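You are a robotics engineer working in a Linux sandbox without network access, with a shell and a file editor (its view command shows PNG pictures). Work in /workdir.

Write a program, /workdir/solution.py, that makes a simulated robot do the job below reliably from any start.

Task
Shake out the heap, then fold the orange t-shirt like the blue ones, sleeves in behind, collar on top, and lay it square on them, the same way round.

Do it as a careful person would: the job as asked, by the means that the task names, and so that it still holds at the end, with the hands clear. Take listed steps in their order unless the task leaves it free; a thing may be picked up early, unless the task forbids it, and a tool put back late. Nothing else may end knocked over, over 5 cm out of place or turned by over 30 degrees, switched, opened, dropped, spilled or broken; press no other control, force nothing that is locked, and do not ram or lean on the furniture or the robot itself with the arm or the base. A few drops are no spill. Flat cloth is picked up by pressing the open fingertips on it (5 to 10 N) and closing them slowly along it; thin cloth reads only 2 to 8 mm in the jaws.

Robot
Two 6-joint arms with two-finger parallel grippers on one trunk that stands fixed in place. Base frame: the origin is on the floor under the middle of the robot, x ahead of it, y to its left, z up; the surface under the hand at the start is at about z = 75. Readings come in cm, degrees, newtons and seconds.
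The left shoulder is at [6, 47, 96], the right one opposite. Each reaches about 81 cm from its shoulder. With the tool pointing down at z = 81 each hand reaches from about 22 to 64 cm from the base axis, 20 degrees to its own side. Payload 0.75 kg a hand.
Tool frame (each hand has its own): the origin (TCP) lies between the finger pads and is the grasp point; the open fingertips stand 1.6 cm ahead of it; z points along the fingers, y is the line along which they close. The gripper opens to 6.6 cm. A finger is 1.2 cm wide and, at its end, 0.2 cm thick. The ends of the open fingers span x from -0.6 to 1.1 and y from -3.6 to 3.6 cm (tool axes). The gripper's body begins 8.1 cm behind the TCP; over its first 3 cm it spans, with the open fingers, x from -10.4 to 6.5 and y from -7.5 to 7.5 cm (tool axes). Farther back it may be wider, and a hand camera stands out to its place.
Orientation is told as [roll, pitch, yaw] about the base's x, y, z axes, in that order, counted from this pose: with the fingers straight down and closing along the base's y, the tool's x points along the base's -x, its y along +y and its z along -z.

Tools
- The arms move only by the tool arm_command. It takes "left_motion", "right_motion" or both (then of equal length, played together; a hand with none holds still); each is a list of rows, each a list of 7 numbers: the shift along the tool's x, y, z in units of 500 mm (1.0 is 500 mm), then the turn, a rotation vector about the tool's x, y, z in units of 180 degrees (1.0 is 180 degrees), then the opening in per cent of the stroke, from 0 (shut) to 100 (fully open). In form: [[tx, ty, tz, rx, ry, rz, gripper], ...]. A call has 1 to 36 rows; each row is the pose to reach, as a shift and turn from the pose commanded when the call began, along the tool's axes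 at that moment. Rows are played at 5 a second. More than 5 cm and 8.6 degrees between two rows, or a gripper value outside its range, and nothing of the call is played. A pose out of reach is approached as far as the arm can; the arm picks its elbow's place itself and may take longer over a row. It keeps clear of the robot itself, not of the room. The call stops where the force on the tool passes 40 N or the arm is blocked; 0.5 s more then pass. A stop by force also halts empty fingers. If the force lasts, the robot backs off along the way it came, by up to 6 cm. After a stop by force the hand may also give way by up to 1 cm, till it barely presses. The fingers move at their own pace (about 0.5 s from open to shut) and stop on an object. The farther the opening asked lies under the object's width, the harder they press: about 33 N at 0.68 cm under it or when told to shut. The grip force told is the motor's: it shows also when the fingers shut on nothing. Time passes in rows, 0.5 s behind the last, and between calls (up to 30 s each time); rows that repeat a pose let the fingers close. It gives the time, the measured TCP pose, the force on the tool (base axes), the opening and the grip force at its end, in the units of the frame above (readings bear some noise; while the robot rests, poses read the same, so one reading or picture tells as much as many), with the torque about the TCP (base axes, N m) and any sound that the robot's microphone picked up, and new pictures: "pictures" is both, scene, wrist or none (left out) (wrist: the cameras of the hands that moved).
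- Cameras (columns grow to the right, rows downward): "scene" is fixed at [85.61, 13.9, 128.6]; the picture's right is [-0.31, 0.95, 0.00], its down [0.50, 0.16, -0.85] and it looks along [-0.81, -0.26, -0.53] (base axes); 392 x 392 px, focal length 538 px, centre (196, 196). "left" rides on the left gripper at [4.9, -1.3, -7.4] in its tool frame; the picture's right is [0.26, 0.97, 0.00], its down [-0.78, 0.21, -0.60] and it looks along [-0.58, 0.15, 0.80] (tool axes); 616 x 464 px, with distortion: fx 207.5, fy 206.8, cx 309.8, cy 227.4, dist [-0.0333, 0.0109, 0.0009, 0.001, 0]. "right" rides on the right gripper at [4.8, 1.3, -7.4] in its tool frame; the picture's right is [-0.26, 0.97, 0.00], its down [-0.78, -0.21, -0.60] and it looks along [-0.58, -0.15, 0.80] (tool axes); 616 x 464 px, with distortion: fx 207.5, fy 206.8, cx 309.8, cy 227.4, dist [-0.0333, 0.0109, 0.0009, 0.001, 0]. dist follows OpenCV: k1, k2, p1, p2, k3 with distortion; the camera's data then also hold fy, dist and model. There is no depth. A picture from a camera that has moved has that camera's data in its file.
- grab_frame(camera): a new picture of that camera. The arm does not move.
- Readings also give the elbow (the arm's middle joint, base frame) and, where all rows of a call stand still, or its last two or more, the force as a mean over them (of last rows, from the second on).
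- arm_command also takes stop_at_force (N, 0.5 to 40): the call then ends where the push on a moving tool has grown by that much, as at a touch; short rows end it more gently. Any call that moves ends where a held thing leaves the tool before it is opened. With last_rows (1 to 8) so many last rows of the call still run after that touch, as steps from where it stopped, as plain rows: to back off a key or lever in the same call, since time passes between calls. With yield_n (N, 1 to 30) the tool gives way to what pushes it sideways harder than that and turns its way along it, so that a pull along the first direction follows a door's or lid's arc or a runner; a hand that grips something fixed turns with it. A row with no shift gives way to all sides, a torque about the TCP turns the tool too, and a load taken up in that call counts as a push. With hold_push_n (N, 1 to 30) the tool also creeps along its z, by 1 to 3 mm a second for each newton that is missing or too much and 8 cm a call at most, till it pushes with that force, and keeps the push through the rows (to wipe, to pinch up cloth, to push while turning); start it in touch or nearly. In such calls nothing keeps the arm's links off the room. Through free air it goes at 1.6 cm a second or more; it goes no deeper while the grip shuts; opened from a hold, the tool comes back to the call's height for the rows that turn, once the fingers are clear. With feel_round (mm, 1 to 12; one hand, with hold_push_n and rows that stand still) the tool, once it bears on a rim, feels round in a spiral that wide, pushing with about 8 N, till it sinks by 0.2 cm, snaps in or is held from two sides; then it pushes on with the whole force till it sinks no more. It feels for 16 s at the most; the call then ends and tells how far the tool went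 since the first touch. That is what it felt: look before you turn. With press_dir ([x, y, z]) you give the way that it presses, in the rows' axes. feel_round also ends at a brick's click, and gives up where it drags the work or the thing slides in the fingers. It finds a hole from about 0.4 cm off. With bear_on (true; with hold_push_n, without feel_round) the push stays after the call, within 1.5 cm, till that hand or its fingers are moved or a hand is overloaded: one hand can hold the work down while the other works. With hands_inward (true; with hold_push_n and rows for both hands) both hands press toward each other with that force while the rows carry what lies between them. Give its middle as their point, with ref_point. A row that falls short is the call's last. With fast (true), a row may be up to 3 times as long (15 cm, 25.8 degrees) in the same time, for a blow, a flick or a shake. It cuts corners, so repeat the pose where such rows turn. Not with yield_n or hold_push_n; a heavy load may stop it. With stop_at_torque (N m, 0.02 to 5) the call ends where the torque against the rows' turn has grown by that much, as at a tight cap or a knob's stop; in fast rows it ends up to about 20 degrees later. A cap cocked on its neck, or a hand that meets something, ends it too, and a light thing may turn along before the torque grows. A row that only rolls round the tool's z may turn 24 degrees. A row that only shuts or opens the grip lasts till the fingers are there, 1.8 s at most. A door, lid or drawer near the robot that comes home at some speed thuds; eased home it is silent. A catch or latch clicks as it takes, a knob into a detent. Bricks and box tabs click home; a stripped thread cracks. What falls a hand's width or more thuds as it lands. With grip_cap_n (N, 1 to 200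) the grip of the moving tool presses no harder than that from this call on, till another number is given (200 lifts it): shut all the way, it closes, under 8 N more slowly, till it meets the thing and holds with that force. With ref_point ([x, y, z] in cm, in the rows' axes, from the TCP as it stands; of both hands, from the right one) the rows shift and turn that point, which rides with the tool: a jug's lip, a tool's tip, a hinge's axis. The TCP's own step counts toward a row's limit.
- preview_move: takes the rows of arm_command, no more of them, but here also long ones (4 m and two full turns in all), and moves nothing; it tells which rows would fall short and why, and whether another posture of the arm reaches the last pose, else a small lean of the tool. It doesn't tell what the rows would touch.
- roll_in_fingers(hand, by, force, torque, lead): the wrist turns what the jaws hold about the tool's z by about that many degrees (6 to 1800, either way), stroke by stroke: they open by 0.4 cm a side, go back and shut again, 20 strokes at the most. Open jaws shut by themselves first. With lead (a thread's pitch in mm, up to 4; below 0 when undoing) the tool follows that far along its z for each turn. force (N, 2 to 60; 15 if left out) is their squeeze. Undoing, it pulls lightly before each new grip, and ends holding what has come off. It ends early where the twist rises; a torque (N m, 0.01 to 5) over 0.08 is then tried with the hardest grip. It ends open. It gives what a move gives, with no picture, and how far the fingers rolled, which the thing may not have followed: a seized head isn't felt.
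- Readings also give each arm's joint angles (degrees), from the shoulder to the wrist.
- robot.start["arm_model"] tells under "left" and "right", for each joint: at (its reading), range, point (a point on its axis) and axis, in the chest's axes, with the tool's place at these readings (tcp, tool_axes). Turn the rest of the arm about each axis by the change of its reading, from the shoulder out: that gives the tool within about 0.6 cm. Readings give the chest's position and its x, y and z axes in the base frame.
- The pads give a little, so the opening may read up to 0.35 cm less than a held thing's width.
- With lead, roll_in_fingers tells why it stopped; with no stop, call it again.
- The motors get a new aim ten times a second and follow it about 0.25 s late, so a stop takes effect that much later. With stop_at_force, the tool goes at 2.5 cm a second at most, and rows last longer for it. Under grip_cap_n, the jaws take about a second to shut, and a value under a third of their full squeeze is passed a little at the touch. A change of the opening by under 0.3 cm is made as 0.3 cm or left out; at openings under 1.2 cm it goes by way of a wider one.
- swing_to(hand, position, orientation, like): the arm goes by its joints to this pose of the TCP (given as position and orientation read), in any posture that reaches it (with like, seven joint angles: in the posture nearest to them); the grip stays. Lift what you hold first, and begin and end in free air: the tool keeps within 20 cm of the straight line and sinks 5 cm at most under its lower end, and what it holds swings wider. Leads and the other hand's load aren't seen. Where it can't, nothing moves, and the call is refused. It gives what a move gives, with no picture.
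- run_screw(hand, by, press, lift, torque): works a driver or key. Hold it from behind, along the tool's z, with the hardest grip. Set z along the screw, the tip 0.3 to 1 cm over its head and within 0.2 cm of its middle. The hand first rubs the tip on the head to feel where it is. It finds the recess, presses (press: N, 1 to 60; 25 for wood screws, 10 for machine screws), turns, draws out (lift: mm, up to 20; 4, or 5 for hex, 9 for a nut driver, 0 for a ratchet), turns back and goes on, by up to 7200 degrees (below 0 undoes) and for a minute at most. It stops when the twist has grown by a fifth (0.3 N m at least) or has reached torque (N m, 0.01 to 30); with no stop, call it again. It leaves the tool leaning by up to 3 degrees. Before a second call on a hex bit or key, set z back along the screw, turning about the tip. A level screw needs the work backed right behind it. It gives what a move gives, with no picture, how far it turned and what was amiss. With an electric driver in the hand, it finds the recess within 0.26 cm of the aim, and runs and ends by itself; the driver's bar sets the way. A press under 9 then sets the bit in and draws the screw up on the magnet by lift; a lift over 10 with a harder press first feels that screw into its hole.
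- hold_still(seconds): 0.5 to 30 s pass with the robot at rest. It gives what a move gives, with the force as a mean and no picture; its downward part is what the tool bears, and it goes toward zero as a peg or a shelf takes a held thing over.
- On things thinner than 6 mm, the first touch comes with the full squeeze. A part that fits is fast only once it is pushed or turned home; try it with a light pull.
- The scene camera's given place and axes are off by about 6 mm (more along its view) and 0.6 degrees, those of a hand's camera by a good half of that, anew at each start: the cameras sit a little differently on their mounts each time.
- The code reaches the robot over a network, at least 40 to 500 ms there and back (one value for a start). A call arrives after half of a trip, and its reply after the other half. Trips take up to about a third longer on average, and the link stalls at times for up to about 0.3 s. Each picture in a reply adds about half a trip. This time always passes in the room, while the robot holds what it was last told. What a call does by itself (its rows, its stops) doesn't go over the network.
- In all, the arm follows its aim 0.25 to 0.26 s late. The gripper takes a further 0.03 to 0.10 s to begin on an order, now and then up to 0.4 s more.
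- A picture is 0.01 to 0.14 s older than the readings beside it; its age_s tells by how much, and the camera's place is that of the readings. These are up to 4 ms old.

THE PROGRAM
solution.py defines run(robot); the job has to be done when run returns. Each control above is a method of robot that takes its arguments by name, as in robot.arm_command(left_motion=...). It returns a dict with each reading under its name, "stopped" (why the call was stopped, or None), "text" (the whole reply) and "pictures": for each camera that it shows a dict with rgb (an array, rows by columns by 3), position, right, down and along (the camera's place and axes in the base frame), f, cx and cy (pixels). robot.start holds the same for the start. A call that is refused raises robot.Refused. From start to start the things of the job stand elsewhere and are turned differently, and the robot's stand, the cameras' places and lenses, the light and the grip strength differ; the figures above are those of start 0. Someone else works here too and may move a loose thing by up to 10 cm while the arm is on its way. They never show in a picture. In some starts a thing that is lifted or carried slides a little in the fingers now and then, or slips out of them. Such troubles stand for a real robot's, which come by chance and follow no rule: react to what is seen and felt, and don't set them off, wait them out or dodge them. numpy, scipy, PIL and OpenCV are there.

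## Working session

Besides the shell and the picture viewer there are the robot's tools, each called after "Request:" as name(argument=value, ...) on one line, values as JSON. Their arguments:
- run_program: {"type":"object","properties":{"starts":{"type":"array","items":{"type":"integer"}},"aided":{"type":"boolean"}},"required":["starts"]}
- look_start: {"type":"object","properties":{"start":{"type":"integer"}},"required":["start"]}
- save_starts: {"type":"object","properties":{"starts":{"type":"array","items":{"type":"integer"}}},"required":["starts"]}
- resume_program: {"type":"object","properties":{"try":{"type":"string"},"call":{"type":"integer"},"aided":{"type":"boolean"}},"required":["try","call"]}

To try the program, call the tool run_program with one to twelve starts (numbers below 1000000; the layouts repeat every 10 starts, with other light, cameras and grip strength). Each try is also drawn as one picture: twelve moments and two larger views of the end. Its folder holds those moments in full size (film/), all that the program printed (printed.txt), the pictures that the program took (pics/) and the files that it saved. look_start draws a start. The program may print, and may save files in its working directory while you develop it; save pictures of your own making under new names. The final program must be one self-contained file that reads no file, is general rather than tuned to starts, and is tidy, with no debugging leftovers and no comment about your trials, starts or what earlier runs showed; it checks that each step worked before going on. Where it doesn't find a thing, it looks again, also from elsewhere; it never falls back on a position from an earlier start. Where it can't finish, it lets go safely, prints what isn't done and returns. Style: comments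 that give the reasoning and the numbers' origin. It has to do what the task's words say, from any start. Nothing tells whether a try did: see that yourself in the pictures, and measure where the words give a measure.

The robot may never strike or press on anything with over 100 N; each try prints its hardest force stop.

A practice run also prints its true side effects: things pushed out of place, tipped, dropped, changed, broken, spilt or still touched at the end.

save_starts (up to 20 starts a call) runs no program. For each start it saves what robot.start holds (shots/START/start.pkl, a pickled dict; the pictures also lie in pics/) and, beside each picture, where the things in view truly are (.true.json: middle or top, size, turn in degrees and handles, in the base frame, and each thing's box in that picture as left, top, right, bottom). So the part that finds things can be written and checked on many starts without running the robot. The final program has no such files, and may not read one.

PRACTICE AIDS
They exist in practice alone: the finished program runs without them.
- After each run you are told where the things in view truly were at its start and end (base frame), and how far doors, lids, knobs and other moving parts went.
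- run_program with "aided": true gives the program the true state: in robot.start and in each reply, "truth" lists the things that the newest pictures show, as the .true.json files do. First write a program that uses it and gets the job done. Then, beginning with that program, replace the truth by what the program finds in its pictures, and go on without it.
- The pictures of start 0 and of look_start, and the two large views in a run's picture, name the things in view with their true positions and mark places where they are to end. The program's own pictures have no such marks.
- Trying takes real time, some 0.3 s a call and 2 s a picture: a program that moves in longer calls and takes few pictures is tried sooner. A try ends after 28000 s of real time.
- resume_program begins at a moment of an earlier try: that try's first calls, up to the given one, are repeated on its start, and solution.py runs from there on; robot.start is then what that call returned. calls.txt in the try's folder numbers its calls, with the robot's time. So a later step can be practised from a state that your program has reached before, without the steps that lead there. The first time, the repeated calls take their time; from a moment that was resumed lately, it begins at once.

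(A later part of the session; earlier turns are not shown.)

View /workdir/pics/a.png

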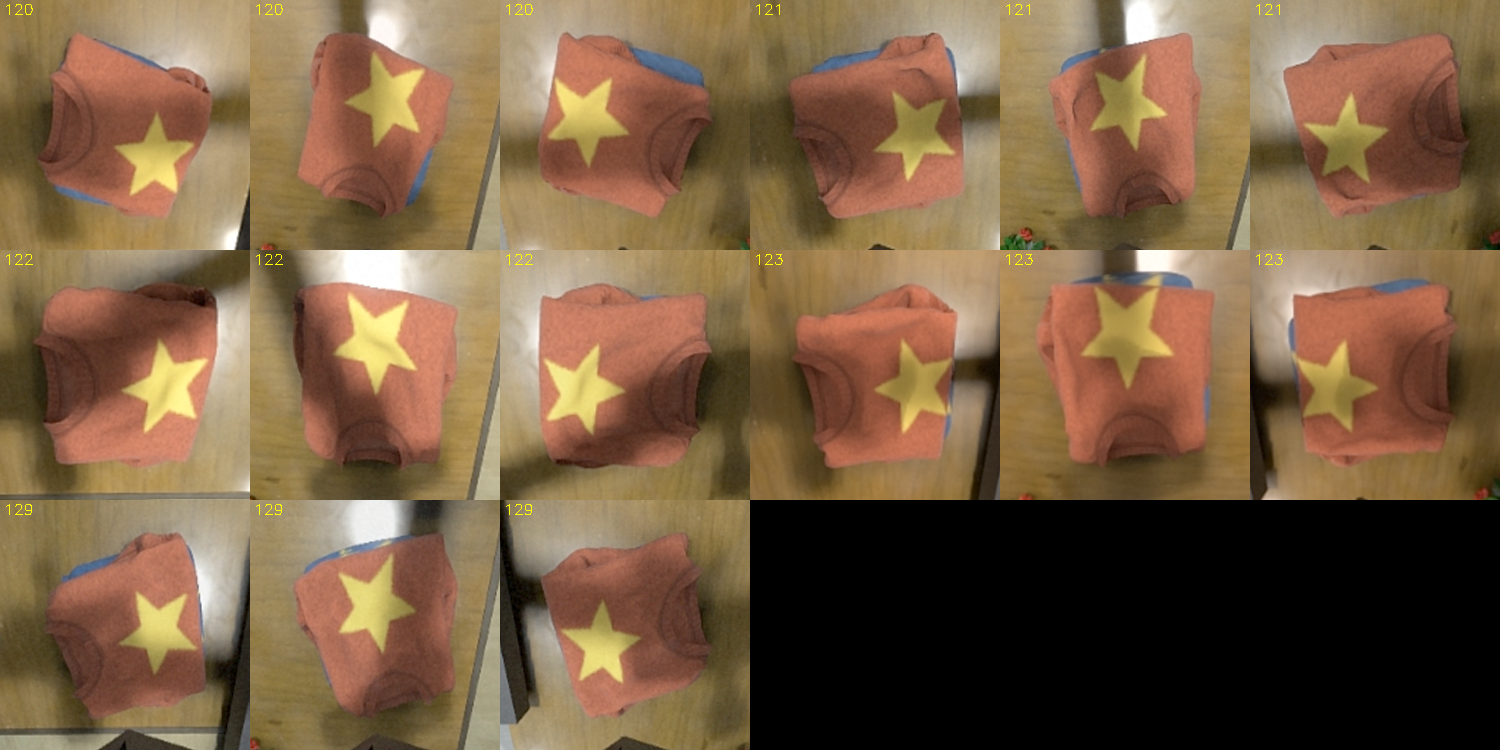

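View /workdir/runs/063_start129/film.png

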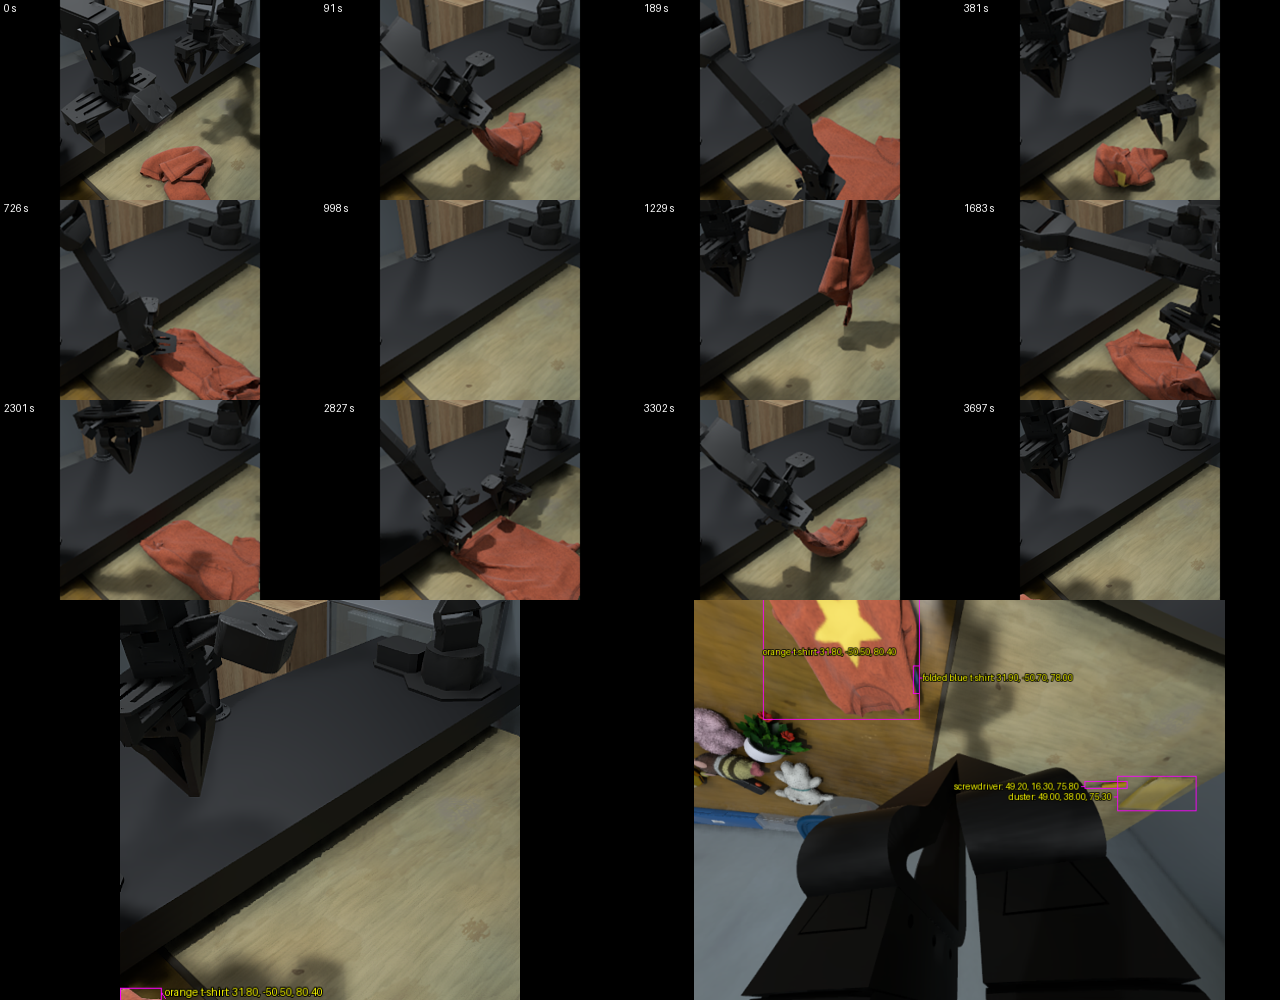

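Request:
save_starts(starts=[129,120,121,122,123])

```text
shots/129: start.pkl, pics/000_scene.true.json, pics/000_right.true.json, pics/000_left.true.json
shots/120: start.pkl, pics/000_scene.true.json, pics/000_right.true.json, pics/000_left.true.json
shots/121: start.pkl, pics/000_scene.true.json, pics/000_right.true.json, pics/000_left.true.json
shots/122: start.pkl, pics/000_scene.true.json, pics/000_right.true.json, pics/000_left.true.json
shots/123: start.pkl, pics/000_scene.true.json, pics/000_right.true.json, pics/000_left.true.json
```

```bash
cd /workdir; cmp solution.py runs/063_start129/solution.py && echo "same as tested"; python -B -c "import solution; print(callable(solution.run))"; grep -n -E '^(import|from) ' solution.py; grep -c -E 'open\(|pickle|truth|imwrite' solution.py
```

```text
same as tested
True
18:import contextlib
19:import itertools
20:from dataclasses import dataclass, replace
22:import cv2
23:import numpy as np
24:from scipy import ndimage
25:from scipy.spatial.transform import Rotation
0
```

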